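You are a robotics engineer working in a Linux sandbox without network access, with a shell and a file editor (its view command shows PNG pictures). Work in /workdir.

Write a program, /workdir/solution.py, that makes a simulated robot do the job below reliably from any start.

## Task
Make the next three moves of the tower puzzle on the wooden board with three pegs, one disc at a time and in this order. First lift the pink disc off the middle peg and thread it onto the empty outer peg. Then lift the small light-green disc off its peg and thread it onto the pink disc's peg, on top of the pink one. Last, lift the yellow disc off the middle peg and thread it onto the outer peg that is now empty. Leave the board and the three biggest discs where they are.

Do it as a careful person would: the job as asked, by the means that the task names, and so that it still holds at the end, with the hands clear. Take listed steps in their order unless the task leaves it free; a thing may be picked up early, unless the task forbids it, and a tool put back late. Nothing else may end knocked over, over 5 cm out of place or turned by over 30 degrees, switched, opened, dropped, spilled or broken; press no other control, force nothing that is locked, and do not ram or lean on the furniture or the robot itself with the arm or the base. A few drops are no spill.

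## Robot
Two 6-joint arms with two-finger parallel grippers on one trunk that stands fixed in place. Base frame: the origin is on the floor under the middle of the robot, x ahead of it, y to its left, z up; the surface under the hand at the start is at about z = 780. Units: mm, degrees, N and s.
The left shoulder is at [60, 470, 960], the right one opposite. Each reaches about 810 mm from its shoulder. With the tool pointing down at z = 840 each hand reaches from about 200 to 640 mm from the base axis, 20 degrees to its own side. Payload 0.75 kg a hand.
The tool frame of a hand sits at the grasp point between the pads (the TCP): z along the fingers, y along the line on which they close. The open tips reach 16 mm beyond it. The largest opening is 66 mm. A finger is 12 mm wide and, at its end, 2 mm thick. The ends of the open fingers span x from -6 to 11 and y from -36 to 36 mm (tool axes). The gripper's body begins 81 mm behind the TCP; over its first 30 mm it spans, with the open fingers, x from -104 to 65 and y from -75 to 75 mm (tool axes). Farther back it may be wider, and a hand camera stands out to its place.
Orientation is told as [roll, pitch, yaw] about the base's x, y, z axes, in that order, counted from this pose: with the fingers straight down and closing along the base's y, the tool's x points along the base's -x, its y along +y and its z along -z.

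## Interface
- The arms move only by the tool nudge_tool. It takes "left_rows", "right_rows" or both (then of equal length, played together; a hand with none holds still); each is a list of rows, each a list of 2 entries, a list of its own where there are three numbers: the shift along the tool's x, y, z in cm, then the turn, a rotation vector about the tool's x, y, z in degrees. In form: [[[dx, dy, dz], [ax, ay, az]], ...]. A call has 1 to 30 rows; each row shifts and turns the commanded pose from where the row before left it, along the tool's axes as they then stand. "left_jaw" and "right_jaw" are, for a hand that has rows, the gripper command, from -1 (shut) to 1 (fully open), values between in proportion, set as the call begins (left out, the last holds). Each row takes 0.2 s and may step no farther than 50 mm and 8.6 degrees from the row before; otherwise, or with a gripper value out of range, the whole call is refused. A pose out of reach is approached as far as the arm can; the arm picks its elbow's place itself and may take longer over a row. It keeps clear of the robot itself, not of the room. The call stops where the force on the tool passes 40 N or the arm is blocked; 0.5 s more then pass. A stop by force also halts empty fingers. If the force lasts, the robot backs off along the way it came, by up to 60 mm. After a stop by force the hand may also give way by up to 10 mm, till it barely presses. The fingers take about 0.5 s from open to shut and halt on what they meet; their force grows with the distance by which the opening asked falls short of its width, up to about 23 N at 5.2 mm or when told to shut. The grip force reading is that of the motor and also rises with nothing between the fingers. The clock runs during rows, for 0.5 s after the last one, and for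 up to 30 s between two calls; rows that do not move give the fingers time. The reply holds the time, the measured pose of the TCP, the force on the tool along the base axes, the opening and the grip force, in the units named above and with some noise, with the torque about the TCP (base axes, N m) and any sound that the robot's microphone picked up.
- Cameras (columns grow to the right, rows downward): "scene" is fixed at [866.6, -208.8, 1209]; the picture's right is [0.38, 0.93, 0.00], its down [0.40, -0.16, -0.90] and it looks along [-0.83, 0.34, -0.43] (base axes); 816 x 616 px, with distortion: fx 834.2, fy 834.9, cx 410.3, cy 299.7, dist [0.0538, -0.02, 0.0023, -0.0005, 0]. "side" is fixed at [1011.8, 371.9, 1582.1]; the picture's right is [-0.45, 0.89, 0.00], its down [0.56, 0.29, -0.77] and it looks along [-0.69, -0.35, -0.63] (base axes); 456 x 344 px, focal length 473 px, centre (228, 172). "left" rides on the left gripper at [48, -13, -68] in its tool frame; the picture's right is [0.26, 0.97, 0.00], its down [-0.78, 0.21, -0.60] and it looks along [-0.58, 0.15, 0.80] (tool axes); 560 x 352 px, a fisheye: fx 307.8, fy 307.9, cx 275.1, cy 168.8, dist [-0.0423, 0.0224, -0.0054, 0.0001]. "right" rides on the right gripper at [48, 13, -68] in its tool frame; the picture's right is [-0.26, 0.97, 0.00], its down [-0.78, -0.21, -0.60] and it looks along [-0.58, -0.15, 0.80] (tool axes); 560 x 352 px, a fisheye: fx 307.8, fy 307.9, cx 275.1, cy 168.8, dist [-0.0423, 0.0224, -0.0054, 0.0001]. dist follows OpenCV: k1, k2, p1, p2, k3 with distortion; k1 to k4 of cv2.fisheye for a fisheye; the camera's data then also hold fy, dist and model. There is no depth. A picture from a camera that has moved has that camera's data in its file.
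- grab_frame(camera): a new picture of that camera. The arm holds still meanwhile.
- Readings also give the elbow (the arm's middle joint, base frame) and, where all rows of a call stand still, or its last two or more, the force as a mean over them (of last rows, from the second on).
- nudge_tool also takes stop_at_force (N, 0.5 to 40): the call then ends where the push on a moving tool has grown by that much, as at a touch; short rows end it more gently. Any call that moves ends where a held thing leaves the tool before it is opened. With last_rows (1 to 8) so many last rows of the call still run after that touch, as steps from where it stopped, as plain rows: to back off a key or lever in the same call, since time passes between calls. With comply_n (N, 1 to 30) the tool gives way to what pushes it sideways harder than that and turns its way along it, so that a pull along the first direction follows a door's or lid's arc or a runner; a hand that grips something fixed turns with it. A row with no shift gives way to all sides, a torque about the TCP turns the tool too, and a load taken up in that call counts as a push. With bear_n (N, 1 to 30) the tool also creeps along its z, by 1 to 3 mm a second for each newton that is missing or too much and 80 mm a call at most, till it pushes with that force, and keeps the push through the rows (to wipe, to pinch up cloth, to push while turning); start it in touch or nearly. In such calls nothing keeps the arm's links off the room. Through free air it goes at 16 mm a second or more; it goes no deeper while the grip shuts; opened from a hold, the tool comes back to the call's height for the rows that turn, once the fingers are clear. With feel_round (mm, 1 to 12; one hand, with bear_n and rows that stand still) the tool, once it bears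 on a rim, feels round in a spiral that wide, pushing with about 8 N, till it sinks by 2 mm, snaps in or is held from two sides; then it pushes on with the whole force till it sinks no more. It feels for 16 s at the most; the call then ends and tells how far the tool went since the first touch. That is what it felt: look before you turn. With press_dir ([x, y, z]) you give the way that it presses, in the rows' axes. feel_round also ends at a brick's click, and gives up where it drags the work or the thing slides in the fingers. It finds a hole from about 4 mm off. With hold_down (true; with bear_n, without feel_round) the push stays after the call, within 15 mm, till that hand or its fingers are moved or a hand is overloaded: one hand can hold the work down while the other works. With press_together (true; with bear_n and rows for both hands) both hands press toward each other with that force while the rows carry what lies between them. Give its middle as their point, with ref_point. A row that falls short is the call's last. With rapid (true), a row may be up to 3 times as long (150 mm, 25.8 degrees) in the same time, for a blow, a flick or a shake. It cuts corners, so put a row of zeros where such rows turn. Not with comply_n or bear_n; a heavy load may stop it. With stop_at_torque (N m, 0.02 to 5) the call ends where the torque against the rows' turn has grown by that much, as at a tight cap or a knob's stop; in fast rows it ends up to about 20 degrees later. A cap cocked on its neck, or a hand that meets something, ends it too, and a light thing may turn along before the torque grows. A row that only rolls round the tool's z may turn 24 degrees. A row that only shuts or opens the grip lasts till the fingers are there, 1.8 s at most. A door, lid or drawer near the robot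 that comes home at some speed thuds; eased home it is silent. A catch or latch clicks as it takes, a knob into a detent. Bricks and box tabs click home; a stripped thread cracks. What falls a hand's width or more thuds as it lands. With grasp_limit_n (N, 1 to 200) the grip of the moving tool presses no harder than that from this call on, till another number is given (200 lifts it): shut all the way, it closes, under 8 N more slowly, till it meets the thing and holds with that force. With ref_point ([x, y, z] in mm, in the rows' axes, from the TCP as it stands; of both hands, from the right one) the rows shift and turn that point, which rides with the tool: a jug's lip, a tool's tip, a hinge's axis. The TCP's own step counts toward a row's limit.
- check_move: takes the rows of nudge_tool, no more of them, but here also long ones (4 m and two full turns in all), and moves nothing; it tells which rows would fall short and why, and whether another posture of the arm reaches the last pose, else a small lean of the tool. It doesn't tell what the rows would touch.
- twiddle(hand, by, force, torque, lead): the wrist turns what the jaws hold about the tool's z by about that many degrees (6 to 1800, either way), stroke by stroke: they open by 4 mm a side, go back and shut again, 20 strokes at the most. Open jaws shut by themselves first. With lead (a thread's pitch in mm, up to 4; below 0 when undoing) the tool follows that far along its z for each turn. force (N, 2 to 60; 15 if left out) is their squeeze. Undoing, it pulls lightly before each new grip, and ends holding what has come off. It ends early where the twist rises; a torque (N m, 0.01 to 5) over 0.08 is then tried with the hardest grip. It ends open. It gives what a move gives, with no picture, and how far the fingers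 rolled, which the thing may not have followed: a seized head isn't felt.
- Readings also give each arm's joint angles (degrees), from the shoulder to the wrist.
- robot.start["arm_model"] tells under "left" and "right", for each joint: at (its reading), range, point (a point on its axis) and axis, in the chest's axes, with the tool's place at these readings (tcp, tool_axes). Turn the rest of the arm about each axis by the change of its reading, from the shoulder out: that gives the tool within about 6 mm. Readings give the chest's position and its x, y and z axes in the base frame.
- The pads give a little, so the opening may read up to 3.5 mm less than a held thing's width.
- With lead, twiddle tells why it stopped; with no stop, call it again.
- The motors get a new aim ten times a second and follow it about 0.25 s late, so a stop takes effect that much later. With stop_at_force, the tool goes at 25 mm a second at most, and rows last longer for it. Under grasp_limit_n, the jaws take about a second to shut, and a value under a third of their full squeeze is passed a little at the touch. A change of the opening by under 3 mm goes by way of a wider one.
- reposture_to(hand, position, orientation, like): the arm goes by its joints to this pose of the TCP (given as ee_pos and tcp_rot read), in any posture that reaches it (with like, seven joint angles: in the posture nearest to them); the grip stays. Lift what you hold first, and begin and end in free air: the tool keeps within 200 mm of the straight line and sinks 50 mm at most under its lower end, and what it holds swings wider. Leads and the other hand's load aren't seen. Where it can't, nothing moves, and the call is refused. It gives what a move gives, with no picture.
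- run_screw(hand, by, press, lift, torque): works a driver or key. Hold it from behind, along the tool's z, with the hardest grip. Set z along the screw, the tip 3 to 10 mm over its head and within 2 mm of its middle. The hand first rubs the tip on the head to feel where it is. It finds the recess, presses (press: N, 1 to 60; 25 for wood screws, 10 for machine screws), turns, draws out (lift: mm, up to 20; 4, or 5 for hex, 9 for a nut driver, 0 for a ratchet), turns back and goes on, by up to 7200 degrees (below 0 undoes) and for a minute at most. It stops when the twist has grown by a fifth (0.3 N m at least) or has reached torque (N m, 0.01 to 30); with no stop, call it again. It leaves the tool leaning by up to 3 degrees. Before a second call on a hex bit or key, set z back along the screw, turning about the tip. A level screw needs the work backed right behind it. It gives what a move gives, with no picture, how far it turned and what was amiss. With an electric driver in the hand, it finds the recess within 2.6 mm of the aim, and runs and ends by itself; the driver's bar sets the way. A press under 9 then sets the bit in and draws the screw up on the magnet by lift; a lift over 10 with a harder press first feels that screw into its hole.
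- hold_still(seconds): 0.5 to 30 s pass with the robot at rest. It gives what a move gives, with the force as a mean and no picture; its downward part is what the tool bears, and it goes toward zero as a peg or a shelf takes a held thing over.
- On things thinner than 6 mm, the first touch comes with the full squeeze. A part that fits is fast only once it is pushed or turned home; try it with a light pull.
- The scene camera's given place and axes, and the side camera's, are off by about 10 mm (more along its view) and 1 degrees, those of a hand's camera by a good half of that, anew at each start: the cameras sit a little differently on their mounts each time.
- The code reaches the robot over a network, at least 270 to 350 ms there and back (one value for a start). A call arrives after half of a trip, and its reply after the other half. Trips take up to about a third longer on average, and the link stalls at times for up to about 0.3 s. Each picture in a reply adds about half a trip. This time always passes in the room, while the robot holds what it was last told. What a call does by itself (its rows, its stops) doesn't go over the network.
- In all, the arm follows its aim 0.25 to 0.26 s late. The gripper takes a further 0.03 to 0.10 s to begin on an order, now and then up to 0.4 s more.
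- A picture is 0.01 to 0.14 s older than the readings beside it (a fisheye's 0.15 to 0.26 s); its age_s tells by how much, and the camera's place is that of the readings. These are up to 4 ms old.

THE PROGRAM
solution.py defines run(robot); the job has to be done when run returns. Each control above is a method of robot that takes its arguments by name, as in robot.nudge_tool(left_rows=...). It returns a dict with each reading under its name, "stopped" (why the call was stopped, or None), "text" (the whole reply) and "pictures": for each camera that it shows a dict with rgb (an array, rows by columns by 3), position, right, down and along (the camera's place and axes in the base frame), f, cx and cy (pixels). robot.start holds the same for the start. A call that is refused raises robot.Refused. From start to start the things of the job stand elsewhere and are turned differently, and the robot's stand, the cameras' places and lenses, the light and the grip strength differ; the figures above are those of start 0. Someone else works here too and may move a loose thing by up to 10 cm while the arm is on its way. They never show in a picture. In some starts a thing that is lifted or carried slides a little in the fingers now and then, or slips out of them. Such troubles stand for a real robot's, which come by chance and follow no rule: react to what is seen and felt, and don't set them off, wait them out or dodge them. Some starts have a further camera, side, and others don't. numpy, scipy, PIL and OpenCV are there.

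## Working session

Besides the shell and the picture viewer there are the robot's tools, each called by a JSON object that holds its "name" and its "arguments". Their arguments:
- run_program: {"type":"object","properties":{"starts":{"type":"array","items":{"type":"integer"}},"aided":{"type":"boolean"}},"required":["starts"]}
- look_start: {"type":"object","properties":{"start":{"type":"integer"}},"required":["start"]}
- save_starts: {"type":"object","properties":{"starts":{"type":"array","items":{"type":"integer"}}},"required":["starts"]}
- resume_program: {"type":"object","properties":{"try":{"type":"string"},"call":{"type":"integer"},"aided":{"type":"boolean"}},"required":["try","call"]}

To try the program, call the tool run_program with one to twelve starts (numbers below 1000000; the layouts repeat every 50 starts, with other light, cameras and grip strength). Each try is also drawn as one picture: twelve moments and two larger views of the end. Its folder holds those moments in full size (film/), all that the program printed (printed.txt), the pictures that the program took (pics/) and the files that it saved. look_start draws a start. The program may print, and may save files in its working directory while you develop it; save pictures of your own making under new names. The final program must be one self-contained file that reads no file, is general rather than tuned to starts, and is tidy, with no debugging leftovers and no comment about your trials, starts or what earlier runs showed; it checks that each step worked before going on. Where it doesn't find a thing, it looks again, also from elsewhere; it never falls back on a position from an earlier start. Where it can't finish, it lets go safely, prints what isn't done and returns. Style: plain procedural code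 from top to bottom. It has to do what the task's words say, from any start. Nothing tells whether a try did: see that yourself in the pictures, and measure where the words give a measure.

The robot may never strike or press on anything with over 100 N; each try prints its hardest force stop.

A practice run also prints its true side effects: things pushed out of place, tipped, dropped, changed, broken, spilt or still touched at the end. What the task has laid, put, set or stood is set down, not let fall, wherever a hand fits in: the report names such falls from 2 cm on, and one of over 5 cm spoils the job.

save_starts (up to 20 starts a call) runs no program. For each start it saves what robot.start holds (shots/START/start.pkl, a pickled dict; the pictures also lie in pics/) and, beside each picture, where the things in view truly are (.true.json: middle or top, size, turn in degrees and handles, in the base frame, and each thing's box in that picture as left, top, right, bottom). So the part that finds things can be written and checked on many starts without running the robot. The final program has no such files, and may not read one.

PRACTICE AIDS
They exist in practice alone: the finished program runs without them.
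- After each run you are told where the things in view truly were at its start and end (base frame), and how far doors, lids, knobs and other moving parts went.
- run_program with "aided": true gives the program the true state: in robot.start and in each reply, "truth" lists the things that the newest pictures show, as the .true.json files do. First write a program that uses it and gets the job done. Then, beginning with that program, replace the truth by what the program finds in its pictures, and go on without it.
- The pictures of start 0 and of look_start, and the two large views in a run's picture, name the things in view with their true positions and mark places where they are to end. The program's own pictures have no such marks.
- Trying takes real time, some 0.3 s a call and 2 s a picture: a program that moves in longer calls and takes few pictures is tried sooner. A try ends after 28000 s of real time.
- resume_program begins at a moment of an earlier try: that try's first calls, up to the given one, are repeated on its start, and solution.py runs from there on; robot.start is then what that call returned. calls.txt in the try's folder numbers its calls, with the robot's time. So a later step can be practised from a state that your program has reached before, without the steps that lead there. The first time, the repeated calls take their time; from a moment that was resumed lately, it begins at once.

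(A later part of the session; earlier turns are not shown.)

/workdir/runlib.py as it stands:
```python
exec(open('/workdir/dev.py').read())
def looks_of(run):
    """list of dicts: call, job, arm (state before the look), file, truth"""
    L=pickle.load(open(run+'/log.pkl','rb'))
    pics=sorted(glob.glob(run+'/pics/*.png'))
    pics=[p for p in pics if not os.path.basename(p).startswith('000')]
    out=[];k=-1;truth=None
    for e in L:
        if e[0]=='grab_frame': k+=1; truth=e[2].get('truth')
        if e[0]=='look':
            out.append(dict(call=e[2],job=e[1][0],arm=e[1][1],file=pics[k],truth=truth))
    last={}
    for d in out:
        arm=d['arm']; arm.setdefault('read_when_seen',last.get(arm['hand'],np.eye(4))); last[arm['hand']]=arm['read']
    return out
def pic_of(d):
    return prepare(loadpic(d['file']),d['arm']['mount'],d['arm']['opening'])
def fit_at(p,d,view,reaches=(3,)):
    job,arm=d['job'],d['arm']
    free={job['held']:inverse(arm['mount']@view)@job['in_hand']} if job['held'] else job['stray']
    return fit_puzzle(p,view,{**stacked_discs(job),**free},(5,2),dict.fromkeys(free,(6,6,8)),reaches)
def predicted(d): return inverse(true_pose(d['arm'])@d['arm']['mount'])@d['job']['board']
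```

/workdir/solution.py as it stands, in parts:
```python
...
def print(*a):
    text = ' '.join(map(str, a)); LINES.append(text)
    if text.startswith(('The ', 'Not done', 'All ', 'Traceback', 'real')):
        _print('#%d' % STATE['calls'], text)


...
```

```bash
cd /workdir && cat parts/d_arm.py
```

```text
# ---------------------------------------------------------------- the arms

def read_pose(reply, hand):
    """The tool's pose as the motors tell it."""
    rotation = Rotation.from_euler("xyz", reply[hand + "_tcp_rot"], degrees=True).as_matrix()
    return pose(rotation @ TOOL_DOWN, reply[hand + "_ee_pos"])


def new_arm(start, hand):
    """All that is kept about an arm: its model, its last readings and what it has been told."""
    model = start["arm_model"][hand]
    chest = pose(np.array(start["chest axes"], float).T, start["chest position"])
    u, _, v = np.linalg.svd(chest[:3, :3] @ np.array(model["tool_axes"], float).T)
    arm = {"hand": hand, "side": 1 if hand == "left" else -1,
           "at": np.array(model["at"])[JOINTS], "range": np.array(model["range"])[JOINTS],
           "points": apply(chest, np.array(model["point"])[JOINTS]),
           "axes": unit(np.array(model["axis"])[JOINTS] @ chest[:3, :3].T),
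           "tool": pose(u @ v, apply(chest, model["tcp"])),
           "play": np.stack([PLAY_MIDDLE, PLAY_HALF], 1),
           "play_doubt": np.array([np.diag([0.6, 0.3 * half]) ** 2 for half in PLAY_HALF]),
           "shift_error": np.zeros(3), "turn_error": np.eye(3)}
    take_readings(arm, start)
    picture = start["pictures"][hand]
    arm.update(command=arm["joints"], read_when_seen=np.eye(4), stated_mount=inverse(arm["read"]) @ camera_pose(picture),
               shots=[(picture, arm["opening"])])
    return arm


def forward(arm, joints):
    """The tool's pose at these joint angles, and its motion per degree of each joint."""
    frame, axes, points = np.eye(4), [], []
    for axis, point, angle in zip(arm["axes"], arm["points"], np.radians(joints - arm["at"])):
        axes.append(frame[:3, :3] @ axis)
        points.append(apply(frame, point))
        rotation = turn(axis * angle)
        frame = frame @ pose(rotation, point - rotation @ point)
    tool = frame @ arm["tool"]
    return tool, np.radians(np.hstack([np.cross(axes, tool[:3, 3] - np.array(points)), axes]).T)


def pose_miss(goal, tool):
    return np.r_[goal[:3, 3] - tool[:3, 3], turn_of(goal[:3, :3] @ tool[:3, :3].T)]


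def solve_joints(arm, goal, joints):
    """Joint angles near the given ones that come closest to goal, and the miss in mm."""
    weights = np.array([1, 1, 1, 100, 100, 100.0])
    least, most = arm["range"][:, 0] + 2.5, arm["range"][:, 1] - 2.5
    least[2] = max(least[2], 22.0)
    for _ in range(40):
        tool, slopes = forward(arm, joints)
        miss, slopes = pose_miss(goal, tool) * weights, slopes * weights[:, None]
        if np.abs(miss).max() < 0.01:
            break
        step = np.linalg.solve(slopes.T @ slopes + 0.003 * np.eye(6), slopes.T @ miss)
        pinned = (joints + step < least) & (joints <= least) | (joints + step > most) & (joints >= most)
        slopes[:, pinned] = 0
        step = np.linalg.solve(slopes.T @ slopes + 0.003 * np.eye(6), slopes.T @ miss)
        joints = np.clip(joints + step * min(1, 15 / (np.abs(step).max() + 1e-9)), least, most)
    return joints, np.linalg.norm(miss)


def take_readings(arm, reply):
    """Notes a reply's readings; the tool's pose makes the coarsely told joint angles finer."""
    joints = np.array(reply[arm["hand"] + "_joint angles"], float)[JOINTS]
    tool, slopes = forward(arm, joints)
    weights = np.array([1 / 0.12] * 3 + [1 / np.radians(0.06)] * 3)
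    slopes = slopes * weights[:, None]
    miss = pose_miss(read_pose(reply, arm["hand"]), tool) * weights
    arm["joints"] = joints + np.linalg.solve(slopes.T @ slopes + np.eye(6) / 0.04 ** 2, slopes.T @ miss)
    arm["read"] = forward(arm, arm["joints"])[0]
    arm["opening"] = float(reply[arm["hand"] + "_grip_width"])


def true_pose(arm):
    """Where the tool truly is: the reading, put right by what the last picture showed."""
    return pose(arm["turn_error"] @ arm["read"][:3, :3], arm["read"][:3, 3] + arm["shift_error"])


def as_read(arm, goal):
    return pose(arm["turn_error"].T @ goal[:3, :3], goal[:3, 3] - arm["shift_error"])


def learn_play(arm, ways, travel):
    """Corrects each joint's dead band from where it came to rest after moving forward or backward."""
    for joint, way in enumerate(ways):
        doubt = arm["play_doubt"][joint] + np.diag([0.4, 0.1]) ** 2 * PLAY_HALF[joint] * (0.02 + travel / 400)
        if way:
            slope = np.array([1.0, -way])
            gain = doubt @ slope / (slope @ doubt @ slope + (0.03 + 0.08 * PLAY_HALF[joint]) ** 2)
            arm["play"][joint] += gain * (arm["joints"][joint] - arm["command"][joint] - slope @ arm["play"][joint])
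            doubt = doubt - np.outer(gain, slope @ doubt)
        arm["play_doubt"][joint] = doubt
    arm["play"][:, 1] = np.clip(arm["play"][:, 1], 0.2 * PLAY_HALF, 2.5 * PLAY_HALF)


def rows_between(arm, commands):
    """Rows for nudge_tool that lead through these joint commands."""
    rows = []
    for first, second in zip(commands, commands[1:]):
        step = six_of(inverse(forward(arm, first)[0]) @ forward(arm, second)[0])
        count = int(max(np.linalg.norm(step[:3]) / 42, np.degrees(np.linalg.norm(step[3:])) / 7.5)) + 1
        frames = [forward(arm, first + (second - first) * part / count)[0] for part in range(count + 1)]
        for before, after in zip(frames, frames[1:]):
            step = six_of(inverse(before) @ after)
            rows.append([(step[:3] / 10).tolist(), np.degrees(step[3:]).tolist()])
    return rows


def send(robot, arm, rows, **options):
    """Plays rows on this arm and notes the readings. Gives why it was stopped or refused, if so."""
    try:
        reply = robot.nudge_tool(**{arm["hand"] + "_rows": rows}, **options)
    except robot.Refused as refusal:
        return str(refusal)
    take_readings(arm, reply)
    return reply["stopped"]


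def move(robot, arm, goal, step=30.0):
    """Moves the tool in a straight line to a true pose, step mm a row. Gives why it was stopped, if so.

    Each joint's command leads it by its dead band, taken up in a row of its own before the joint
    has to start, so that the tool keeps to the line.
    """
    begin, goal = arm["read"], as_read(arm, goal)
    way = pose_miss(goal, begin)
    count = int(max(np.linalg.norm(way[:3]) / step, np.degrees(np.linalg.norm(way[3:])) / 6)) + 1
    joints, commands = arm["joints"], [arm["command"]]
    ways, runs = np.zeros(6), np.zeros(6)
    for part in np.arange(1, count + 1) / count:
        after = solve_joints(arm, pose(turn(way[3:] * part) @ begin[:3, :3], begin[:3, 3] + way[:3] * part), joints)[0]
        middle, half = arm["play"].T
        change = np.where(np.abs(after - joints) > 0.015, after - joints, 0)
        lead = np.where(change != 0, np.sign(change) * half, np.clip(commands[-1] - joints + middle, -0.8 * half, 0.8 * half))
        if np.any(np.abs(joints - middle + lead - commands[-1]) > 0.5 * half) and (step < 25 or len(commands) == 1):
            commands.append(joints - middle + lead)
        runs = np.where(np.sign(change) == ways, runs, 0) + np.abs(change)
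        ways, joints = np.sign(change), joints + change
        commands.append(joints - middle + lead)
    rows, stopped = rows_between(arm, commands) + [STILL], None
    for first in range(0, len(rows), 30):
        stopped = stopped or send(robot, arm, rows[first:first + 30])
    if stopped or np.any(np.abs(arm["joints"] - commands[-1] - arm["play"][:, 0]) > 3 + 2 * PLAY_HALF):
        arm["command"] = arm["joints"] - arm["play"][:, 0]
        arm["play_doubt"][:, 0, 0] += 0.6 ** 2
        return stopped or "it fell short"
    arm["command"] = commands[-1]
    learn_play(arm, ways * (runs > 0.1 + 0.1 * PLAY_HALF), np.linalg.norm(way[:3]))
    return None


def set_opening(robot, arm, opening):
    """Opens or shuts the fingers while the arm stands still. They grip gently: a hard squeeze can expel a round rim."""
    send(robot, arm, [STILL] * 3, grasp_limit_n=GRIP_FORCE, **{arm["hand"] + "_jaw": 2 * opening / FULL_OPENING - 1})


# ---------------------------------------------------------------- how to hold the hand

def leaning(lean, heading):
    """The tool's rotation with the fingers lean degrees from straight down, toward heading."""
    return turn(UP * np.radians(heading)) @ turn([0, -np.radians(lean), 0]) @ TOOL_DOWN


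def holding(rotation, centre, point=GRIP_POINT):
    """The tool pose that puts a point of the tool frame at centre."""
    return pose(rotation, centre - rotation @ point)


def hand_points(opening):
    """Points on the hand's body and on the fingers (above their tips), in the tool frame."""
    body = []
    for box in HAND_BOXES:
        grid = np.stack(np.meshgrid(*[np.linspace(a, b, int((b - a) / 9) + 2) for a, b in box]), -1).reshape(-1, 3)
        body.append(grid[np.any((grid == np.array(box)[:, 0]) | (grid == np.array(box)[:, 1]), 1)])
    fingers = []
    for side in (-1, 1):
        corners = finger_corners(opening, side)
        fingers += [corners[:4] + part * (corners[4:] - corners[:4]) for part in np.linspace(0, 1, 9)]
        fingers += [(corners[4:] + corners[[5, 7, 4, 6]]) / 2, corners[4:] - [0, 0, 10], corners[4:] - [0, 0, 25]]
    return np.vstack(body), np.vstack(fingers)


def solid_distance(aside, above, rounding=0.0):
    """Distance from an upright solid, given how far a point is beside it and above it."""
    aside, above = aside + rounding, above + rounding
    return np.hypot(np.maximum(aside, 0), np.maximum(above, 0)) + np.minimum(np.maximum(aside, above), 0) - rounding


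def clearances(board, discs, centre, rotations, opening, point):
    """For each rotation: the least gap that the hand keeps with its point at centre or above it.

    centre is in the puzzle's frame, the rotations are in the base frame.
    """
    turned = board[:3, :3].T @ rotations
    body, fingers = ((points - point) @ turned.transpose(0, 2, 1) + centre for points in hand_points(opening))
    both = np.concatenate([body, fingers], 1)
    in_base, low = apply(board, both), body if centre[2] > DISC_THICK / 3 else both
    gaps = [solid_distance(in_base[..., 0] - PLATFORM_FRONT, in_base[..., 2] - PLATFORM_TOP) - 4,
            body[..., 2] + BOARD_THICK - 4,
            solid_distance(np.max(np.abs(low[..., :2]) - BOARD_HALF, -1), low[..., 2])]
    columns = [(peg_foot(peg), PEG_RADIUS, PEG_HEIGHT, PEG_ROUND) for peg in (-1, 0, 1)]
    columns += [(frame[:3, 3], DISC_RADIUS[name], frame[2, 3] + DISC_THICK / 2, DISC_ROUND) for name, frame in discs.items()]
    for axis, radius, top, rounding in columns:
        points = body if np.linalg.norm((axis - centre)[:2]) < 10 else both
        aside = np.hypot(points[..., 0] - axis[0], points[..., 1] - axis[1]) - radius
        gaps.append(solid_distance(aside, points[..., 2] - top, rounding))
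    return np.min([gap.min(1) for gap in gaps], 0)


def reach_and_bend(arm, centre, rotations, point):
    """For each rotation: how far the wrist is from the shoulder, and by how many degrees it is bent."""
    fingers = rotations[:, :, 2] @ arm["turn_error"]
    wrists = centre - rotations @ point - arm["shift_error"] - WRIST_LENGTH * fingers - arm["points"][1]
    span = np.linalg.norm(wrists, axis=1)
    slope = np.arcsin(wrists[:, 2] / span) - np.arccos(np.clip((FOREARM ** 2 + span ** 2 - UPPER_ARM ** 2)
                                                               / (2 * FOREARM * span), -1, 1))
    forearms = np.c_[unit(wrists[:, :2]) * np.cos(slope)[:, None], np.sin(slope)]
    return span, np.degrees(np.arccos(np.clip(np.sum(forearms * fingers, 1), -1, 1)))


def joints_allow(arm, goal):
    """Whether the joints' ranges allow this true pose of the tool."""
    goal = as_read(arm, goal)
    aim = goal[:3, 3] - WRIST_LENGTH * goal[:3, 2] - arm["points"][1]
    swing = np.degrees(np.arctan2(-arm["side"] * aim[1], aim[0]))
    heading = np.degrees(np.arctan2(-goal[0, 1], goal[1, 1]))
    joints, miss = solve_joints(arm, goal, np.array([swing, 25.0, 70.0, 0.0, 85.0, swing + arm["side"] * heading]))
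    return miss < 0.5 and joints[4] > 0 and abs(joints[3]) < 130


def best_hold(arm, board, discs, centre, rotations, penalties, opening, point=GRIP_POINT):
    """Which of the rotations suits best for working at centre and straight above it: (cost, rotation).

    The cost is endless if none will do. It grows as the arm stretches, as the wrist straightens, as
    the hand comes near things and as the camera looks along the pegs, which then hide each other.
    """
    ends = apply(board, [centre, np.r_[centre[:2], OVER_PEGS]])
    reaches, bends = zip(*(reach_and_bend(arm, end, rotations, point) for end in ends))
    reach, bend = np.max(reaches, 0), np.min(bends, 0)
    headings = np.degrees(np.arctan2(-rotations[:, 0, 1], rotations[:, 1, 1]))
    off_row = np.degrees(np.arcsin(np.minimum(np.abs(rotations[:, :, 1] @ board[:3, 1]), 1)))
    costs = (penalties + (headings / 30) ** 2 + np.clip(reach - 565, 0, None) ** 2 / 100
             + np.clip(35 - bend, 0, None) ** 2 / 40 + np.clip(32 - off_row, 0, None) ** 2 / 10)
    near = np.flatnonzero((reach < WRIST_REACH) & (bend > 16))
    if len(near):
        gaps = clearances(board, discs, centre, rotations[near], opening, point)
        costs = np.where(gaps > 1, costs[near] + np.clip(14 - gaps, 0, None) ** 2 / 8, np.inf)
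        for index in np.argsort(costs)[:10]:
            rotation = rotations[near[index]]
            if np.isfinite(costs[index]) and all(joints_allow(arm, holding(rotation, end, point)) for end in ends):
                return costs[index], rotation
    return np.inf, None


def all_headings(arm, rotation):
    """The rotation, turned about the upright to every heading that may suit this arm."""
    return np.array([turn(UP * np.radians(-arm["side"] * heading)) @ rotation for heading in range(-115, 176, 5)])


def grip_opening(name):
    return 2 * DISC_RADIUS[name] + 10


def plan_put(arm, board, discs, name, centre, in_hand, tilt_step=4, most_tilt=4, present=None):
    """How to hold the hand to bring a held disc down to centre, as level as can be: (cost, rotation).

    With the hand's present rotation given, those near it are preferred.
    """
    normal = in_hand[:3, 2] * -np.sign(in_hand[:3, 2] @ [1, 0, 1])
    ahead = unit(np.cross([0, 1, 0], normal))
    level = np.array([ahead, np.cross(normal, ahead), normal])
    best = (np.inf, None)
    for tilt in range(0, most_tilt + 1, tilt_step):
        for about in ((0, 1, 0), (0, -1, 0), (1, 0, 0), (-1, 0, 0))[:4 if tilt else 1]:
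            if best[0] > tilt ** 2 / 4:
                rotations = all_headings(arm, turn(np.radians(tilt) * np.array(about)) @ level)
                turning = np.array([0 if present is None else angle_between(present, each) for each in rotations])
                hold = best_hold(arm, board, discs, centre, rotations, tilt ** 2 / 4 + (turning / 10) ** 2,
                                 grip_opening(name), in_hand[:3, 3])
                best = hold if hold[0] < best[0] else best
    return best


def plan_pick(arm, board, discs, name, frame, goal):
    """How to hold the hand to take the disc at frame so that it can go on to goal: (cost, rotation).

    A stray disc that allows no such hold is taken in any way, at a high cost, to be laid elsewhere.
    """
    best = (np.inf, None)
    stray = peg_near(frame[:3, 3], 10) is None
    for lean in (40, 45, 35, 50, 30, 55) + (15, 0, -15) * stray:
        rotations = all_headings(arm, leaning(lean, 0))
        askew = np.degrees(np.arcsin(rotations[:, :, 1] @ board[:3, :3] @ frame[:3, 2]))
        cost, rotation = best_hold(arm, board, discs, frame[:3, 3], rotations,
                                   ((lean - 42) / 7) ** 2 + (askew / 3) ** 2, grip_opening(name))
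        if cost < best[0]:
            onward = plan_put(arm, board, discs, name, goal, pose(rotation.T, GRIP_POINT), most_tilt=0)[0]
            cost += min(onward, 100) if stray else onward
            best = (cost, rotation) if cost < best[0] else best
        if best[0] < 1:
            break
    return best
```

```bash
cd /workdir && cat parts/e_job.py
```

```text
# ---------------------------------------------------------------- looking
# job holds what is known of the job: the board's pose, the stacks, a stray or a held disc with its
# pose in the hand, the arm that works and the rotation in which its hand is to be.

def upright(frame):
    """The nearest pose of a board that lies flat on the table."""
    return pose(turn(UP * np.arctan2(frame[1, 0] - frame[0, 1], frame[0, 0] + frame[1, 1])),
                np.r_[frame[:2, 3], TABLE_Z + BOARD_THICK])


def stacked_discs(job):
    return {name: resting_pose(peg, level) for peg, names in job["stacks"].items() for level, name in enumerate(names)}


def lying_discs(job):
    return {**stacked_discs(job), **job["stray"]}


def top_of(job, peg):
    """Where the next disc on a peg comes to rest."""
    return resting_pose(peg, len(job["stacks"][peg]))


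def room_view(robot, job, camera):
    """A new picture of a fixed camera with the puzzle's pose in it, or None if it does not show the puzzle."""
    if camera not in robot.start["pictures"]:
        return None
    picture = prepare(robot.grab_frame(camera=camera)["pictures"][camera])
    picture["view"] = find_puzzle(picture, camera_pose(picture), stacked_discs(job))
    return None if picture["view"] is None else picture


def place_board_roughly(robot, job):
    picture = room_view(robot, job, "scene") or room_view(robot, job, "side")
    if picture:
        job["board"] = upright(camera_pose(picture) @ picture["view"])


def hand_picture(robot, arm):
    """A picture of the hand's camera; the first few also tell how the camera sits on the hand."""
    picture = robot.grab_frame(camera=arm["hand"])["pictures"][arm["hand"]]
    if len(arm["shots"]) < 6:
        arm["shots"].append((picture, arm["opening"]))
        arm["mount"] = measure_mount(arm["shots"], arm["stated_mount"])
    return prepare(picture, arm["mount"], arm["opening"])


def track_board(picture, job, arm):
    """The puzzle's pose in the camera's frame: looked for where expected, then near there, then anywhere."""
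    camera, stacked = true_pose(arm) @ arm["mount"], stacked_discs(job)

    def fit_from(view, doubt):
        free = {job["held"]: inverse(arm["mount"] @ view) @ job["in_hand"]} if job["held"] else job["stray"]
        fit = fit_puzzle(picture, view, {**stacked, **free}, (doubt, 0.4 * doubt), dict.fromkeys(free, (6, 6, 8)))
        return fit if fit and (camera @ fit["view"])[2, 2] > np.cos(np.radians(15)) else None

    view = None
    if job["board"] is not None:
        expected, way = inverse(camera) @ job["board"], pose_miss(arm["read"], arm["read_when_seen"])
        doubt = min(2 + 0.03 * np.linalg.norm(way[:3]) + 0.1 * np.degrees(np.linalg.norm(way[3:])), 10)
        fit = fit_from(expected, doubt)
        peg_share, peg_count = share_seen(fit, "peg") if fit else (0, 0)
        if credit(fit, stacked) and peg_share > (0.8 if doubt < 4 else 0.94):
            return fit["view"]
        near = fit_from(search_view(picture, expected, stacked, 6.0, 3.0), 8)
        fits = [fit, near] + [fit_from(found["view"] @ pose(np.eye(3), UP * lift), 8)
                              for found in (fit, near) if found for lift in (-16, -8, 0, 8, 16)]
        view = best_view(fits, stacked)
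        # In the hand's shadow only the pegs may show; after a short step that is enough.
        if view is None and doubt < 4 and peg_share > 0.9 and peg_count > 40:
            return fit["view"]
    if view is None:
        view = find_puzzle(picture, camera, stacked)
        view = None if view is None else best_view([fit_from(view, 5)], stacked)
    return view


def note_board(job, arm, view):
    """Places the board beside the tool as seen, and notes by how much the arm's readings are off."""
    seen, read = inverse(arm["mount"] @ view), arm["read"]
    heading = upright(read @ inverse(seen))[:3, :3]
    if job["board"] is not None and angle_between(heading, job["board"]) < 9:
        heading = job["board"][:3, :3]
    job["board"] = upright(pose(heading, read[:3, 3] - heading @ seen[:3, 3]))
    tool = job["board"] @ seen
    arm["shift_error"], arm["turn_error"] = tool[:3, 3] - read[:3, 3], tool[:3, :3] @ read[:3, :3].T
    arm["read_when_seen"] = read


def look(robot, job):
    """Looks with the hand's camera and notes where the board, the tool and a held or stray disc are.

    Gives the picture, with the puzzle's pose in it and with whether the board and the disc were seen.
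    """
    arm = job["arm"]
    picture = hand_picture(robot, arm)
    view = track_board(picture, job, arm)
    picture.update(board_seen=view is not None, disc_seen=False)
    if view is not None:
        note_board(job, arm, view)
    if job["board"] is None:
        return picture
    picture["view"] = view = inverse(true_pose(arm) @ arm["mount"]) @ job["board"]
    if job["held"]:
        to_tool = arm["mount"] @ view
        share, frame = follow_disc(picture, view, stacked_discs(job), job["held"], inverse(to_tool) @ job["in_hand"])
        picture["disc_seen"] = share > 0.7 and np.linalg.norm(apply(to_tool, frame[:3, 3]) - GRIP_POINT) < 16
        if picture["disc_seen"]:
            job["in_hand"] = to_tool @ frame
    for name, frame in job["stray"].items():
        if in_picture(picture, project(picture, apply(view, frame[:3, 3])), 10):
            share, frame = follow_disc(picture, view, stacked_discs(job), name, frame)
            picture["disc_seen"] = share > 0.65
        if picture["disc_seen"]:
            job["stray"][name] = frame
    return picture


# ---------------------------------------------------------------- getting about and searching

def work_point(job):
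    return job["in_hand"][:3, 3] if job["held"] else GRIP_POINT


def where(job):
    """The held disc's middle, or the empty hand's grip point, in the puzzle's frame."""
    return apply(inverse(job["board"]) @ true_pose(job["arm"]), work_point(job))


def go(robot, job, point, step=8.0, tries=1):
    """Brings that middle or grip point to a point of the puzzle's frame. Gives why it was stopped, if so."""
    for _ in range(tries):
        stopped = move(robot, job["arm"], holding(job["rotation"], apply(job["board"], point), work_point(job)), step)
        if stopped or np.linalg.norm(where(job) - point) < 2:
            break
    return stopped


def rise(robot, arm, height):
    """Takes the tool straight up to a height in the base frame, unless it is there already."""
    for _ in range(3):
        now = true_pose(arm)
        if now[2, 3] < height - 6:
            move(robot, arm, pose(now[:3, :3], np.r_[now[:2, 3], height]), 20)


def park(robot, arm):
    """Takes a hand out to its own side, well above the table."""
    rise(robot, arm, 1000)
    move(robot, arm, pose(TOOL_DOWN, [330, arm["side"] * 420, 1060]), 40)


def look_over(robot, job, spot):
    """Looks at a spot of the table (base frame) from above, from as near to it as the hand can get."""
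    arm = job["arm"]
    rise(robot, arm, 960)
    aim = pose(leaning(14, 0), [max(spot[0] - 90, 160), spot[1], 985.0])
    while aim[0, 3] >= 160 and not joints_allow(arm, aim):
        aim[:2, 3] += 15 * unit((arm["points"][1] - aim[:3, 3])[:2])
    if np.linalg.norm((aim - true_pose(arm))[:3, 3]) > 25 or angle_between(aim, true_pose(arm)) > 8:
        move(robot, arm, aim, 40)
    return look(robot, job)


def survey(robot, job):
    """A picture of the whole board, sought where it seems to be and then elsewhere; None if there is none."""
    side = job["arm"]["side"]
    for spot in (None, None, (300, 0), (300, 170 * side), (300, -170 * side), (450, 0), None):
        if spot is not None or job["board"] is not None:
            picture = look_over(robot, job, job["board"][:2, 3] if spot is None else spot)
            if picture["board_seen"] and np.linalg.norm(where(job)[:2] - (-90, 0)) > 50:
                closer = look_over(robot, job, job["board"][:2, 3])
                return closer if closer["board_seen"] else picture
            if picture["board_seen"]:
                return picture
        place_board_roughly(robot, job)
    return None


def change_arm(robot, job, arm):
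    """Makes this arm the one that works, with the other out of its way. Tells whether it sees the board."""
    park(robot, next(other for other in job["arms"] if other is not arm))
    job["arm"] = arm
    return survey(robot, job) is not None


def forget_disc(job, name):
    job["stray"].clear()
    job["stacks"] = {peg: [other for other in names if other != name] for peg, names in job["stacks"].items()}


def spot_on_stack(picture, job, name):
    """Tells whether a picture of the board shows the disc on top of a stack, and notes it there if so."""
    shares = {peg: fit_disc(picture, picture["view"], stacked_discs(job), name, top_of(job, peg), (1, 0.5, 1))[0]
              for peg in job["stacks"]}
    peg = max(shares, key=shares.get)
    if shares[peg] > 0.6:
        job["stacks"][peg].append(name)
    return shares[peg] > 0.6


def find_disc(robot, job, name):
    """Looks for a disc on the pegs, then on the board and all round it. Tells whether it was found."""
    forget_disc(job, name)
    set_opening(robot, job["arm"], FULL_OPENING)
    picture = survey(robot, job)
    for spot in SEARCH_SPOTS if picture else ():
        if isinstance(spot, str):
            picture = room_view(robot, job, spot)
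        elif spot is not None:
            picture = look_over(robot, job, apply(job["board"], (*spot, 0)))
        if picture and picture.get("board_seen") and spot_on_stack(picture, job, name):
            return True
        frame = spot_stray(picture, picture["view"], stacked_discs(job), name) if picture else None
        if frame is not None:
            picture = look_over(robot, job, apply(job["board"], frame[:3, 3]))
            frame = spot_stray(picture, picture["view"], stacked_discs(job), name)
        if frame is not None:
            job["stray"][name] = frame
            return True
    return False


# ---------------------------------------------------------------- guided steps
# These give None if they worked, else a few words on what went wrong.

def has_disc(job):
    return bool(job["held"]) and job["arm"]["opening"] > DISC_THICK - 3


def on_peg(job):
    """The peg that passes through the held disc, or None."""
    return peg_near(where(job), 4) if where(job)[2] < PEG_HEIGHT - 3 else None


def disc_tilt(job, rotation):
    """By how many degrees the held disc is off the level with the hand in this rotation."""
    return np.degrees(np.arccos(min(abs(rotation[2, :3] @ job["in_hand"][:3, 2]), 1)))


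def set_down_point(job, rest):
    """Where the held disc's middle is, over its resting place, when it or a fingertip is about to touch."""
    tips = np.vstack([finger_corners(job["arm"]["opening"], side)[:4] for side in (-1, 1)]) - work_point(job)
    rim = (DISC_RADIUS[job["held"]] - DISC_ROUND) * np.sin(np.radians(disc_tilt(job, job["rotation"])))
    return rest + UP * max(rim, -np.min(tips @ job["rotation"][2]) - DISC_THICK / 2, 0.3)


def sees_enough(job, picture):
    """Whether a picture shows what the hand is steered by: the board, or a stray disc once that is near."""
    for frame in job["stray"].values():
        return picture["disc_seen"] or where(job)[2] > frame[2, 3] + 30
    return picture["board_seen"]


def step_to(robot, job, point, step=8.0, tries=1):
    """Goes to a point of the puzzle's frame, then looks at how things stand."""
    board = job["board"]
    stopped = go(robot, job, point, step, tries)
    for _ in range(2):
        if job["held"] and not has_disc(job):
            return "it slipped out of the fingers"
        picture = look(robot, job)
        if job["held"] and not picture["disc_seen"]:
            send(robot, job["arm"], [STILL])
        if sees_enough(job, picture) and (has_disc(job) or not job["held"]):
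            break
    else:
        return LOST_SIGHT
    if stopped:
        return f"the arm was stopped ({stopped})"
    if np.linalg.norm(apply(job["board"], point) - apply(board, point)) > 20 or angle_between(board, job["board"]) > 8:
        return BOARD_MOVED
    return None


def careful_step(robot, job, point):
    """A step along a peg. A disc that has turned in the fingers binds there and takes the board along."""
    arm = job["arm"]
    play, error = arm["play"].copy(), arm["shift_error"]
    trouble = step_to(robot, job, point)
    if has_disc(job) and disc_tilt(job, true_pose(arm)) > 8:
        arm["play"], board_raised = play, (error - arm["shift_error"])[2]
        if board_raised > 3:
            go(robot, job, where(job) - UP * board_raised)
        return "it has turned in the fingers"
    return trouble


def least_bend(job, goal):
    """The least bend of the wrist, in degrees, on the straight way to a point of the puzzle's frame."""
    now = true_pose(job["arm"])[:3, :3]
    rotations = np.array([turn(way) @ now for way in np.linspace(np.zeros(3), turn_of(job["rotation"] @ now.T), 16)])
    centres = apply(job["board"], np.linspace(where(job), goal, 16))
    return reach_and_bend(job["arm"], centres, rotations, work_point(job))[1].min()


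def cross_over(robot, job, point):
    """Crosses over the pegs to above a point: the higher, the more the hand has to turn on the way.

    A wide turn, or one that would straighten the wrist, goes by way of a look from above. The hand
    stops a little short of a peg, for the camera to see more of it.
    """
    if angle_between(job["rotation"], true_pose(job["arm"])) > 100 or least_bend(job, np.r_[point[:2], OVER_PEGS]) < 12:
        look_over(robot, job, job["board"][:2, 3])
    higher = 0.15 * max(angle_between(job["rotation"], true_pose(job["arm"])) - 30, 0)
    short = 0 if peg_near(point, 4) is None else 12 * unit((job["rotation"][:, 2] @ job["board"][:3, :3])[:2])
    return step_to(robot, job, np.r_[point[:2] - short, OVER_PEGS + higher], 30.0, 2)


def slide(robot, job, axis, height, stretch=28.0):
    """Moves up or down an upright axis to a height, with a look after each stretch."""
    way = np.sign(height - where(job)[2])
    for _ in range(10):
        now = where(job)[2]
        axis = next(iter(job["stray"].values()))[:3, 3] if job["stray"] else axis
        trouble = careful_step(robot, job, np.r_[axis[:2], now + (height - now) / (int(abs(height - now) / stretch) + 1)])
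        if not trouble and not job["stray"] and np.linalg.norm((where(job) - axis)[:2]) > 7:
            trouble = "the hand has come off its line"
        if trouble or (height - where(job)[2]) * way < 4:
            return trouble
        if (where(job)[2] - now) * way < 1:
            break
    return "the hand makes no headway"


def settle(robot, job, point, sideways, height):
    """Goes to a point and corrects until the picture shows it within these bounds (mm), or nearly."""
    for attempt in range(7):
        trouble = careful_step(robot, job, point)
        miss, slack = where(job) - point, 1 + 0.25 * attempt
        if trouble or (np.linalg.norm(miss[:2]) < sideways * slack and abs(miss[2]) < height * slack):
            return trouble
    return "the hand does not come to rest where it should"


# ---------------------------------------------------------------- the moves

def choose_hold(robot, job, name, target):
    """Settles which arm takes the disc and in which rotation."""
    def plan(arm):
        discs = lying_discs(job)
        frame = discs.pop(name)
        return plan_pick(arm, job["board"], discs, name, frame, top_of(job, target)[:3, 3])

    cost, rotation = plan(job["arm"])
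    other = next(arm for arm in job["arms"] if arm is not job["arm"])
    if cost > 8 and plan(other)[0] + 8 < cost:
        rotation = plan(other)[1] if change_arm(robot, job, other) else None
    job["rotation"] = rotation
    return "neither arm can get at it" if rotation is None else None


def choose_level(job, lowest, on_the_spot=False):
    """Settles a rotation of the hand in which the held disc lies level and can go down to lowest."""
    present = true_pose(job["arm"])[:3, :3] if on_the_spot else None
    rotation = plan_put(job["arm"], job["board"], stacked_discs(job), job["held"], lowest, job["in_hand"], present=present)[1]
    if rotation is None:
        return "it cannot be threaded as it is held"
    job["rotation"] = rotation
    return None


def pick_up(robot, job, name, target):
    """Comes down over the disc with open fingers and grips it."""
    def centre():
        return lying_discs(job)[name][:3, 3]

    trouble = choose_hold(robot, job, name, target)
    if trouble:
        return trouble
    set_opening(robot, job["arm"], grip_opening(name))
    # The short way up and down again shows the joints' dead bands before they matter.
    trouble = (cross_over(robot, job, centre()) or slide(robot, job, centre(), centre()[2] + 18, 45.0)
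               or go(robot, job, centre() + 32 * UP, tries=3) or go(robot, job, centre() + 12 * UP)
               or settle(robot, job, centre() + 0.5 * UP, 1.2, 0.9))
    if trouble:
        return trouble
    set_opening(robot, job["arm"], 0.0)
    if abs(job["arm"]["opening"] - 2 * DISC_RADIUS[name] + 1) > 5:
        return "the fingers did not close on it"
    job.update(held=name, in_hand=inverse(true_pose(job["arm"])) @ job["board"] @ lying_discs(job)[name])
    forget_disc(job, name)
    look(robot, job)
    return None


def lift_clear(robot, job):
    """Lifts the held disc straight up, off its peg if it is on one, till it is over the pegs."""
    centre, peg = where(job), on_peg(job)
    if peg is None:
        rise(robot, job["arm"], job["board"][2, 3] + OVER_PEGS + 10)
        return None
    return go(robot, job, peg_foot(peg) + UP * (centre[2] + 6)) or slide(robot, job, peg_foot(peg), OVER_PEGS)


def thread(robot, job, target):
    """Carries the held disc from wherever it is over to a peg, threads it on and brings it down to rest."""
    foot, rest, peg = peg_foot(target), top_of(job, target)[:3, 3], on_peg(job)
    trouble = None
    if peg is not None and disc_tilt(job, true_pose(job["arm"])) > 6:
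        trouble = choose_level(job, rest if peg == target else where(job), True) or careful_step(robot, job, where(job))
    if peg != target:
        trouble = (trouble or lift_clear(robot, job)
                   or choose_level(job, rest) or cross_over(robot, job, foot)
                   or choose_level(job, rest, True) or settle(robot, job, foot + UP * (PEG_HEIGHT + 14), 1.0, 3.0)
                   or slide(robot, job, foot, PEG_HEIGHT - 8)
                   or (None if on_peg(job) == target else "it has missed the peg"))
    if not trouble and where(job)[2] > rest[2] + 14:
        trouble = slide(robot, job, foot, rest[2] + 10, 30.0)
    return trouble or settle(robot, job, set_down_point(job, rest), 2.5, 1.2)


def lay_aside(robot, job):
    """Lowers the held disc: down its peg if it is on one, else onto the table beside the board."""
    if on_peg(job) is not None:
        go(robot, job, set_down_point(job, top_of(job, on_peg(job))[:3, 3]), tries=2)
        return
    rests = [np.r_[spot, DISC_THICK / 2 - BOARD_THICK + 1] for spot in FREE_SPOTS]
    holds = [plan_put(job["arm"], job["board"], stacked_discs(job), job["held"], rest, job["in_hand"], 15, 60)
             for rest in rests]
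    best = np.argmin([cost for cost, _ in holds])
    job["rotation"] = leaning(20, 0) if holds[best][1] is None else holds[best][1]
    lift_clear(robot, job)
    cross_over(robot, job, rests[best])
    for above in (90, 30, 0):
        if has_disc(job):
            step_to(robot, job, set_down_point(job, rests[best]) + UP * above, tries=2)


def let_go(robot, job, name):
    """Opens the fingers just wide enough and takes the hand straight up, over the pegs."""
    set_opening(robot, job["arm"], grip_opening(name))
    job["held"] = None
    rise(robot, job["arm"], job["board"][2, 3] + OVER_PEGS + 5)


def try_move(robot, job, name, target):
    """Takes a disc to a peg. What goes wrong is made good in the same hold, or else the disc is laid aside."""
    trouble = pick_up(robot, job, name, target) or thread(robot, job, target)
    for retries_left in range(RETRIES, -1, -1):
        if trouble:
            print(f"The {name} disc: {trouble}.")
        if not (trouble and has_disc(job)):
            break
        if trouble in (LOST_SIGHT, BOARD_MOVED) and (retries_left or on_peg(job) is None):
            survey(robot, job)
        if retries_left:
            trouble = thread(robot, job, target)
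        else:
            lay_aside(robot, job)
    let_go(robot, job, name)
    return trouble


def make_move(robot, job, name, target):
    """Tries until the disc is seen to lie on its peg."""
    trouble = None
    for attempts_left in range(ATTEMPTS, -1, -1):
        if not find_disc(robot, job, name):
            return "it is nowhere to be seen"
        if name in job["stacks"][target]:
            return None
        if attempts_left:
            trouble = try_move(robot, job, name, target)
    return trouble or "it does not get onto its peg"


def run(robot):
    job = {"stacks": {peg: list(names) for peg, names in FIRST_STACKS.items()}, "stray": {}, "held": None, "board": None,
           "arms": [new_arm(robot.start, hand) for hand in ("left", "right")]}
    place_board_roughly(robot, job)
    left_first = job["board"] is not None and apply(job["board"], peg_foot(0.5))[1] > 0
    if not change_arm(robot, job, job["arms"][0 if left_first else 1]):
        print("Not done: the puzzle is nowhere to be seen, so no disc was moved.")
        return
    for number, (name, target) in enumerate(MOVES):
        trouble = make_move(robot, job, name, target)
        if trouble:
            print(f"Not done: {', '.join(disc for disc, _ in MOVES[number:])}. The {name} disc: {trouble}.")
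            break
    else:
        print("All three moves are made.")
    park(robot, job["arm"])
```

```bash
cd /workdir && cat evalexp.py | head -60; (time python3 evalexp.py parts all 1,0.75) 2>&1 | tail -12
```

```text
exec(open('/workdir/runlib.py').read())
if sys.argv[1]!='parts':
    exec(compile(''.join(open(f).read() for f in sorted(glob.glob(sys.argv[1]+'/[a-y]_*.py'))),'p','exec'))
for a in sys.argv[4:]: exec(a)
R=sum([pickle.load(open('refs%s.pkl'%n,'rb')) for n in ('008','009','016','017')],[])
keys=sys.argv[2].split(','); step=1 if keys!=['all'] else 7
R=[d for d in R if keys==['all'] or d['file'].split('/')[1].split('start')[1] in keys][::step]
def at(d,v): return apply(inverse(d['arm']['mount']@v),work_point(d['job']))
for gain in map(float,sys.argv[3].split(',')):
    acc=np.zeros((len(COLOURS),2)); bad=[]; err=[]; low=[]; tp=np.zeros(2); t=0
    for d in R:
        p=loadpic(d['file']); p['rgb']=np.clip(p['rgb']*gain+.5,0,255).astype(np.uint8)
        t-=time.time(); p=prepare(p,d['arm']['mount'],d['arm']['opening']); t+=time.time()
        f=fit_at(p,d,d['ref'],(6,4,3))
        for i,n in enumerate(COLOURS):
            s,c=share_seen(f,n); acc[i]+=(s*c,c)
        tips=f['samples']['good'][f['samples']['worth']==TIP_WORTH]; tp+=tips.sum(),len(tips)
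        if not credit(f,stacked_discs(d['job'])): bad.append('%s#%d'%(d['file'].split('/')[1].split('start')[1],d['call']))
        h=d['job']['held']
        if h and share_seen(f,h)[0]<0.72: low.append(d['call'])
        err.append(np.abs(at(d,f['view'])-at(d,d['ref'])).max())
    print(sys.argv[1],'gain',gain,'n',len(R),(acc[:,0]/acc[:,1]).round(2),'tips %.2f'%(tp[0]/tp[1]),'nocredit',len(bad),bad[:4],'disc low',len(low),'err95 %.1f max %.1f'%(np.percentile(err,95),max(err)),'%.0fms'%(1000*t/len(R)))
parts gain 1.0 n 418 [0.95 0.97 0.92 0.97 0.98 0.98 0.99 0.93] tips 0.99 nocredit 0 [] disc low 0 err95 0.1 max 0.7 61ms
parts gain 0.75 n 418 [0.94 0.96 0.92 0.97 0.98 0.97 0.98 0.87] tips 0.97 nocredit 3 ['14#75', '60#70', '2026#129'] disc low 0 err95 0.2 max 0.8 52ms

real	1m19.200s
user	1m15.183s
sys	0m5.173s
```

```bash
cd /workdir && cat parts/z_dev.py; cat build.py; cat brief.py
```

```text
import pickle, time, traceback, copy
np.set_printoptions(precision=1, suppress=True, linewidth=200)
LOG = []
STATE = {"truth": "", "calls": 0}
_look, _go, _run, _track, _follow, _pick, _put, _set, _mm, _room, _spot, _fp = look, go, run, track_board, follow_disc, plan_pick, plan_put, set_opening, measure_mount, room_view, spot_stray, fit_puzzle
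_print = print
LINES = []


def print(*a):
    text = ' '.join(map(str, a)); LINES.append(text)
    if text.startswith(('The ', 'Not done', 'All ', 'Traceback', 'real')):
        _print('#%d' % STATE['calls'], text)


def snap(job, arm):
    return ({k: copy.deepcopy(v) for k, v in job.items() if k not in ("arm", "arms")},
            {k: copy.deepcopy(v) for k, v in arm.items() if k != "shots"})


def fit_puzzle(*a, **k):
    STATE["fit"] = _fp(*a, **k); STATE["fits"] = STATE.get("fits", 0) + 1
    return STATE["fit"]


def track_board(picture, job, arm):
    LOG.append(("look", snap(job, arm), STATE["calls"]))
    STATE["fits"] = 0
    view = _track(picture, job, arm)
    f = STATE["fit"]
    STATE["q"] = "n%d " % STATE["fits"] + ("none" if f is None else "q%.2f p%.2f/%d" % (f["samples"]["good"].mean(), *share_seen(f, "peg")))
    return view


def follow_disc(*a):
    r = _follow(*a); STATE["disc"] = r
    return r


def look(robot, job):
    arm = job["arm"]
    STATE["disc"] = None
    before = None if job["board"] is None else apply(inverse(job["board"]) @ true_pose(arm), GRIP_POINT)
    p = _look(robot, job)
    text = "  #%d %s%s" % (STATE["calls"], "" if p["board_seen"] else "NOBOARD ", STATE["q"])
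    if before is not None:
        text += " at%s d%s" % (where(job), apply(inverse(job["board"]) @ true_pose(arm), GRIP_POINT) - before)
    if STATE["disc"]:
        s, f = STATE["disc"]
        text += " D%.2f%s tilt%s" % (s, "" if p["disc_seen"] else "!", np.degrees(np.arcsin(f[:2, 2])))
        text += " hand%s w%.1f" % ((arm["mount"] @ p["view"] @ f)[:3, 3], arm["opening"]) if job["held"] else " stray%s" % f[:3, 3]
    print(text, STATE["truth"]); STATE["truth"] = ""
    return p


def go(robot, job, point, *a, **k):
    r = _go(robot, job, point, *a, **k)
    print("go", point, where(job) - point, r or "")
    return r


def describe(r):
    return "none" if r is None else "lean %.0f heading %.0f roll %.0f" % (np.degrees(np.arccos(-r[2, 2])), np.degrees(np.arctan2(-r[0, 1], r[1, 1])), np.degrees(np.arcsin(r[2, 1])))


def plan_pick(arm, board, discs, name, *a):
    r = _pick(arm, board, discs, name, *a)
    print("PLAN pick", name, arm["hand"], "%.1f" % r[0], describe(r[1]), "board", board[:2, 3], "err", arm["shift_error"][2].round(1), np.degrees(turn_of(arm["turn_error"])))
    return r


def plan_put(*a, **k):
    r = _put(*a, **k)
    if "most_tilt" not in k:
        print("PLAN put %.1f" % r[0], describe(r[1]))
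    return r


def set_opening(robot, arm, opening):
    _set(robot, arm, opening); r = LOG[-1][2]
    print("jaw %.1f -> %.1f" % (opening, arm["opening"]), r[arm["hand"] + "_gripper_force"], "t", r["clock"])


def measure_mount(shots, stated):
    r = _mm(shots, stated)
    if len(shots) in (2, 6):
        print("mount", r[:3, 3] - stated[:3, 3])
    return r


def room_view(robot, job, camera):
    r = _room(robot, job, camera)
    b = None if r is None else camera_pose(r) @ r["view"]
    print("room", camera, None if r is None else (b[:2, 3], np.degrees(turn_of(b[:3, :3]))[2].round(1)), STATE["truth"]); STATE["truth"] = ""
    return r


def spot_stray(picture, view, discs, name):
    r = _spot(picture, view, discs, name)
    print("SPOT", name, None if r is None else (r[:3, 3], r[:3, 2]))
    return r


class Proxy:
    def __init__(self, robot):
        self.robot, self.start, self.Refused, self.last = robot, robot.start, robot.Refused, {}
        self.note(robot.start)

    def note(self, r):
        for t in r.get("truth") or []:
            if t["name"] in ("wooden peg board", "pink disc", "small green disc", "yellow disc"):
                v = (tuple(t["centre"]), t.get("tilt"), t["yaw"] if "board" in t["name"] else "")
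                if self.last.get(t["name"]) != v:
                    STATE["truth"] += " %s(%d,%d,%d)/%s%s" % (t["name"][0].upper(), *v[0], v[1], v[2])
                self.last[t["name"]] = v

    def __getattr__(self, name):
        def call(**kw):
            r = getattr(self.robot, name)(**kw)
            STATE["calls"] += 1
            LOG.append((name, kw, {k: v for k, v in r.items() if k != "pictures"}))
            if name == "grab_frame":
                self.note(r)
            odd = [l for l in r["text"].split("\n") if not l.startswith(("clock", "left", "right", "chest", "taken"))]
            if r.get("stopped") or odd:
                print("  !! #%d" % STATE["calls"], name, r.get("stopped"), odd)
            return r
        return call


def run(robot):
    t = time.time()
    try:
        _run(Proxy(robot))
    except Exception:
        print(traceback.format_exc())
    print("real time %.0f" % (time.time() - t))
    pickle.dump(LOG, open("log.pkl", "wb"))
    open("trace.txt", "w").write("\n".join(LINES) + "\n")
import glob,sys
names=sys.argv[2:] or sorted(glob.glob('/workdir/parts/[a-z]_*.py'))
open(sys.argv[1],'w').write(''.join(open(f).read() for f in names))
import sys,re
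# prints only the notable lines of a trace.txt
for run in sys.argv[1:]:
    print('==',run)
    for l in open(run+'/trace.txt'):
        l=l.rstrip()
        if l.startswith('go'):
            v=[[float(x) for x in g.split()] for g in re.findall(r'\[([^\]]*)\]',l)[:2]]
            if (max(abs(v[1][0]),abs(v[1][1]))>2.5 and v[0][2]<140) or not l.endswith(']'): print(l[:150])
        elif l.startswith('  #'):
            d=re.search(r' d\[([^\]]*)\]',l); D=re.search(r' D([\d.]+)',l); q=re.search(r'q([\d.]+) p([\d.]+)/(\d+)',l)
            if 'NOBOARD' in l or ' n1 ' not in l or (d and max(abs(float(x)) for x in d.group(1).split())>2.5) or (D and float(D.group(1))<0.75) or (q and (float(q.group(1))<0.65 or float(q.group(2))<0.7)): print(l[:190])
        elif l.startswith('jaw'):
            if float(l.split()[1])<30: print(l)
        elif l.startswith('SPOT') and 'array([0., 0., 1.])' in l: pass
        else: print(l[:170])
```

```bash
cd /workdir && (python3 evalexp.py parts 2026,60,315 1,1.1,1.2 > dbg/e1.txt 2>&1 &) ; (time python3 t7.py parts) 2>&1 | tail -12; sleep 20; cat dbg/e1.txt; cat t7.py
```

```text
parts scene 150 [(11, array([-62.,  21., -10.])), (3009, 'none'), (3018, array([-9.,  5., -8.])), (3030, 'none')] [10.42 10.88  0.74] [32.73 29.39  2.74] 1.1626847616831462

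real	2m54.827s
user	2m52.280s
sys	0m0.806s
parts gain 1.0 n 221 [0.91 0.96 0.89 0.98 0.96 0.97 0.98 0.89] tips 0.98 nocredit 0 [] disc low 0 err95 0.3 max 1.7 71ms
parts gain 1.1 n 221 [0.9  0.94 0.9  0.97 0.95 0.96 0.97 0.87] tips 0.95 nocredit 0 [] disc low 0 err95 0.4 max 1.1 83ms
parts gain 1.2 n 221 [0.9  0.89 0.89 0.95 0.92 0.94 0.95 0.84] tips 0.89 nocredit 3 ['2026#37', '2026#63', '2026#127'] disc low 0 err95 0.6 max 2.0 85ms
exec(open('/workdir/runlib.py').read())
if sys.argv[1]!='parts':
    exec(compile(''.join(open(f).read() for f in sorted(glob.glob(sys.argv[1]+'/[a-y]_*.py'))),'p','exec'))
for cam in ('scene',):
  bad=[];n=0;E=[];t=time.time()
  for s in sorted(map(int,os.listdir('shots'))):
    d,T=load(s)
    if cam not in d['pictures']: continue
    n+=1; p=prepare(d['pictures'][cam]); v=find_puzzle(p,camera_pose(p),start_discs())
    if v is None: bad.append((s,'none')); continue
    e=six_of(inverse(true_board(T))@upright(camera_pose(p)@v)); e=np.r_[e[:2],np.degrees(e[5])]
    if abs(e[2])>5 or np.abs(e[:2]).max()>40: bad.append((s,e.round()))
    else: E.append(e)
  print(sys.argv[1],cam,n,bad,np.std(E,0),np.abs(E).max(0),(time.time()-t)/n)
```

```bash
cd /workdir && cp -r parts parts_v7 && python3 build.py /tmp/final.py parts/a_head.py parts/b_geom.py parts/c_vision.py parts/d_arm.py parts/e_job.py && python3 - <<'E'
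import ast,collections,builtins
src=open('/tmp/final.py').read(); t=ast.parse(src)
loads=collections.Counter(n.id for n in ast.walk(t) if isinstance(n,ast.Name) and isinstance(n.ctx,ast.Load))
top=[]
for n in t.body:
    if isinstance(n,ast.FunctionDef): top.append(n.name)
    elif isinstance(n,ast.Assign): top+=[m.id for x in n.targets for m in ast.walk(x) if isinstance(m,ast.Name)]
print('unused top',[n for n in top if not loads[n]])
print('dups',[n for n,c in collections.Counter(top).items() if c>1])
for f in t.body:
    if isinstance(f,ast.FunctionDef):
        st={n.id for n in ast.walk(f) if isinstance(n,ast.Name) and isinstance(n.ctx,ast.Store)}|{a.arg for g in ast.walk(f) if isinstance(g,(ast.FunctionDef,ast.Lambda)) for a in g.args.args+([g.args.kwarg] if g.args.kwarg else [])}|{g.name for g in ast.walk(f) if isinstance(g,ast.FunctionDef) and g is not f}|{g.name for g in ast.walk(f) if isinstance(g,ast.ExceptHandler)}
        ld={n.id for n in ast.walk(f) if isinstance(n,ast.Name) and isinstance(n.ctx,ast.Load)}
        u=st-ld-{'_'}
        if u: print(f.name,'unused',u)
        und=ld-st-set(top)-set(dir(builtins))-{'np','cv2','Rotation'}
        if und: print(f.name,'undefined',und)
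        sh=st&set(top)
        if sh: print(f.name,'shadows',sh)
L=src.split('\n'); print(len(L),'lines; >120:',sum(len(l)>120 for l in L),'max',max(map(len,L)))
E
python3 build.py solution.py && python3 -c "import ast;ast.parse(open('solution.py').read())"
```

```text
unused top ['run']
dups []
rounded_cylinder shadows {'rise'}
share_seen undefined {'names'}
measure_mount shadows {'rise'}
1450 lines; >120: 10 max 128
```

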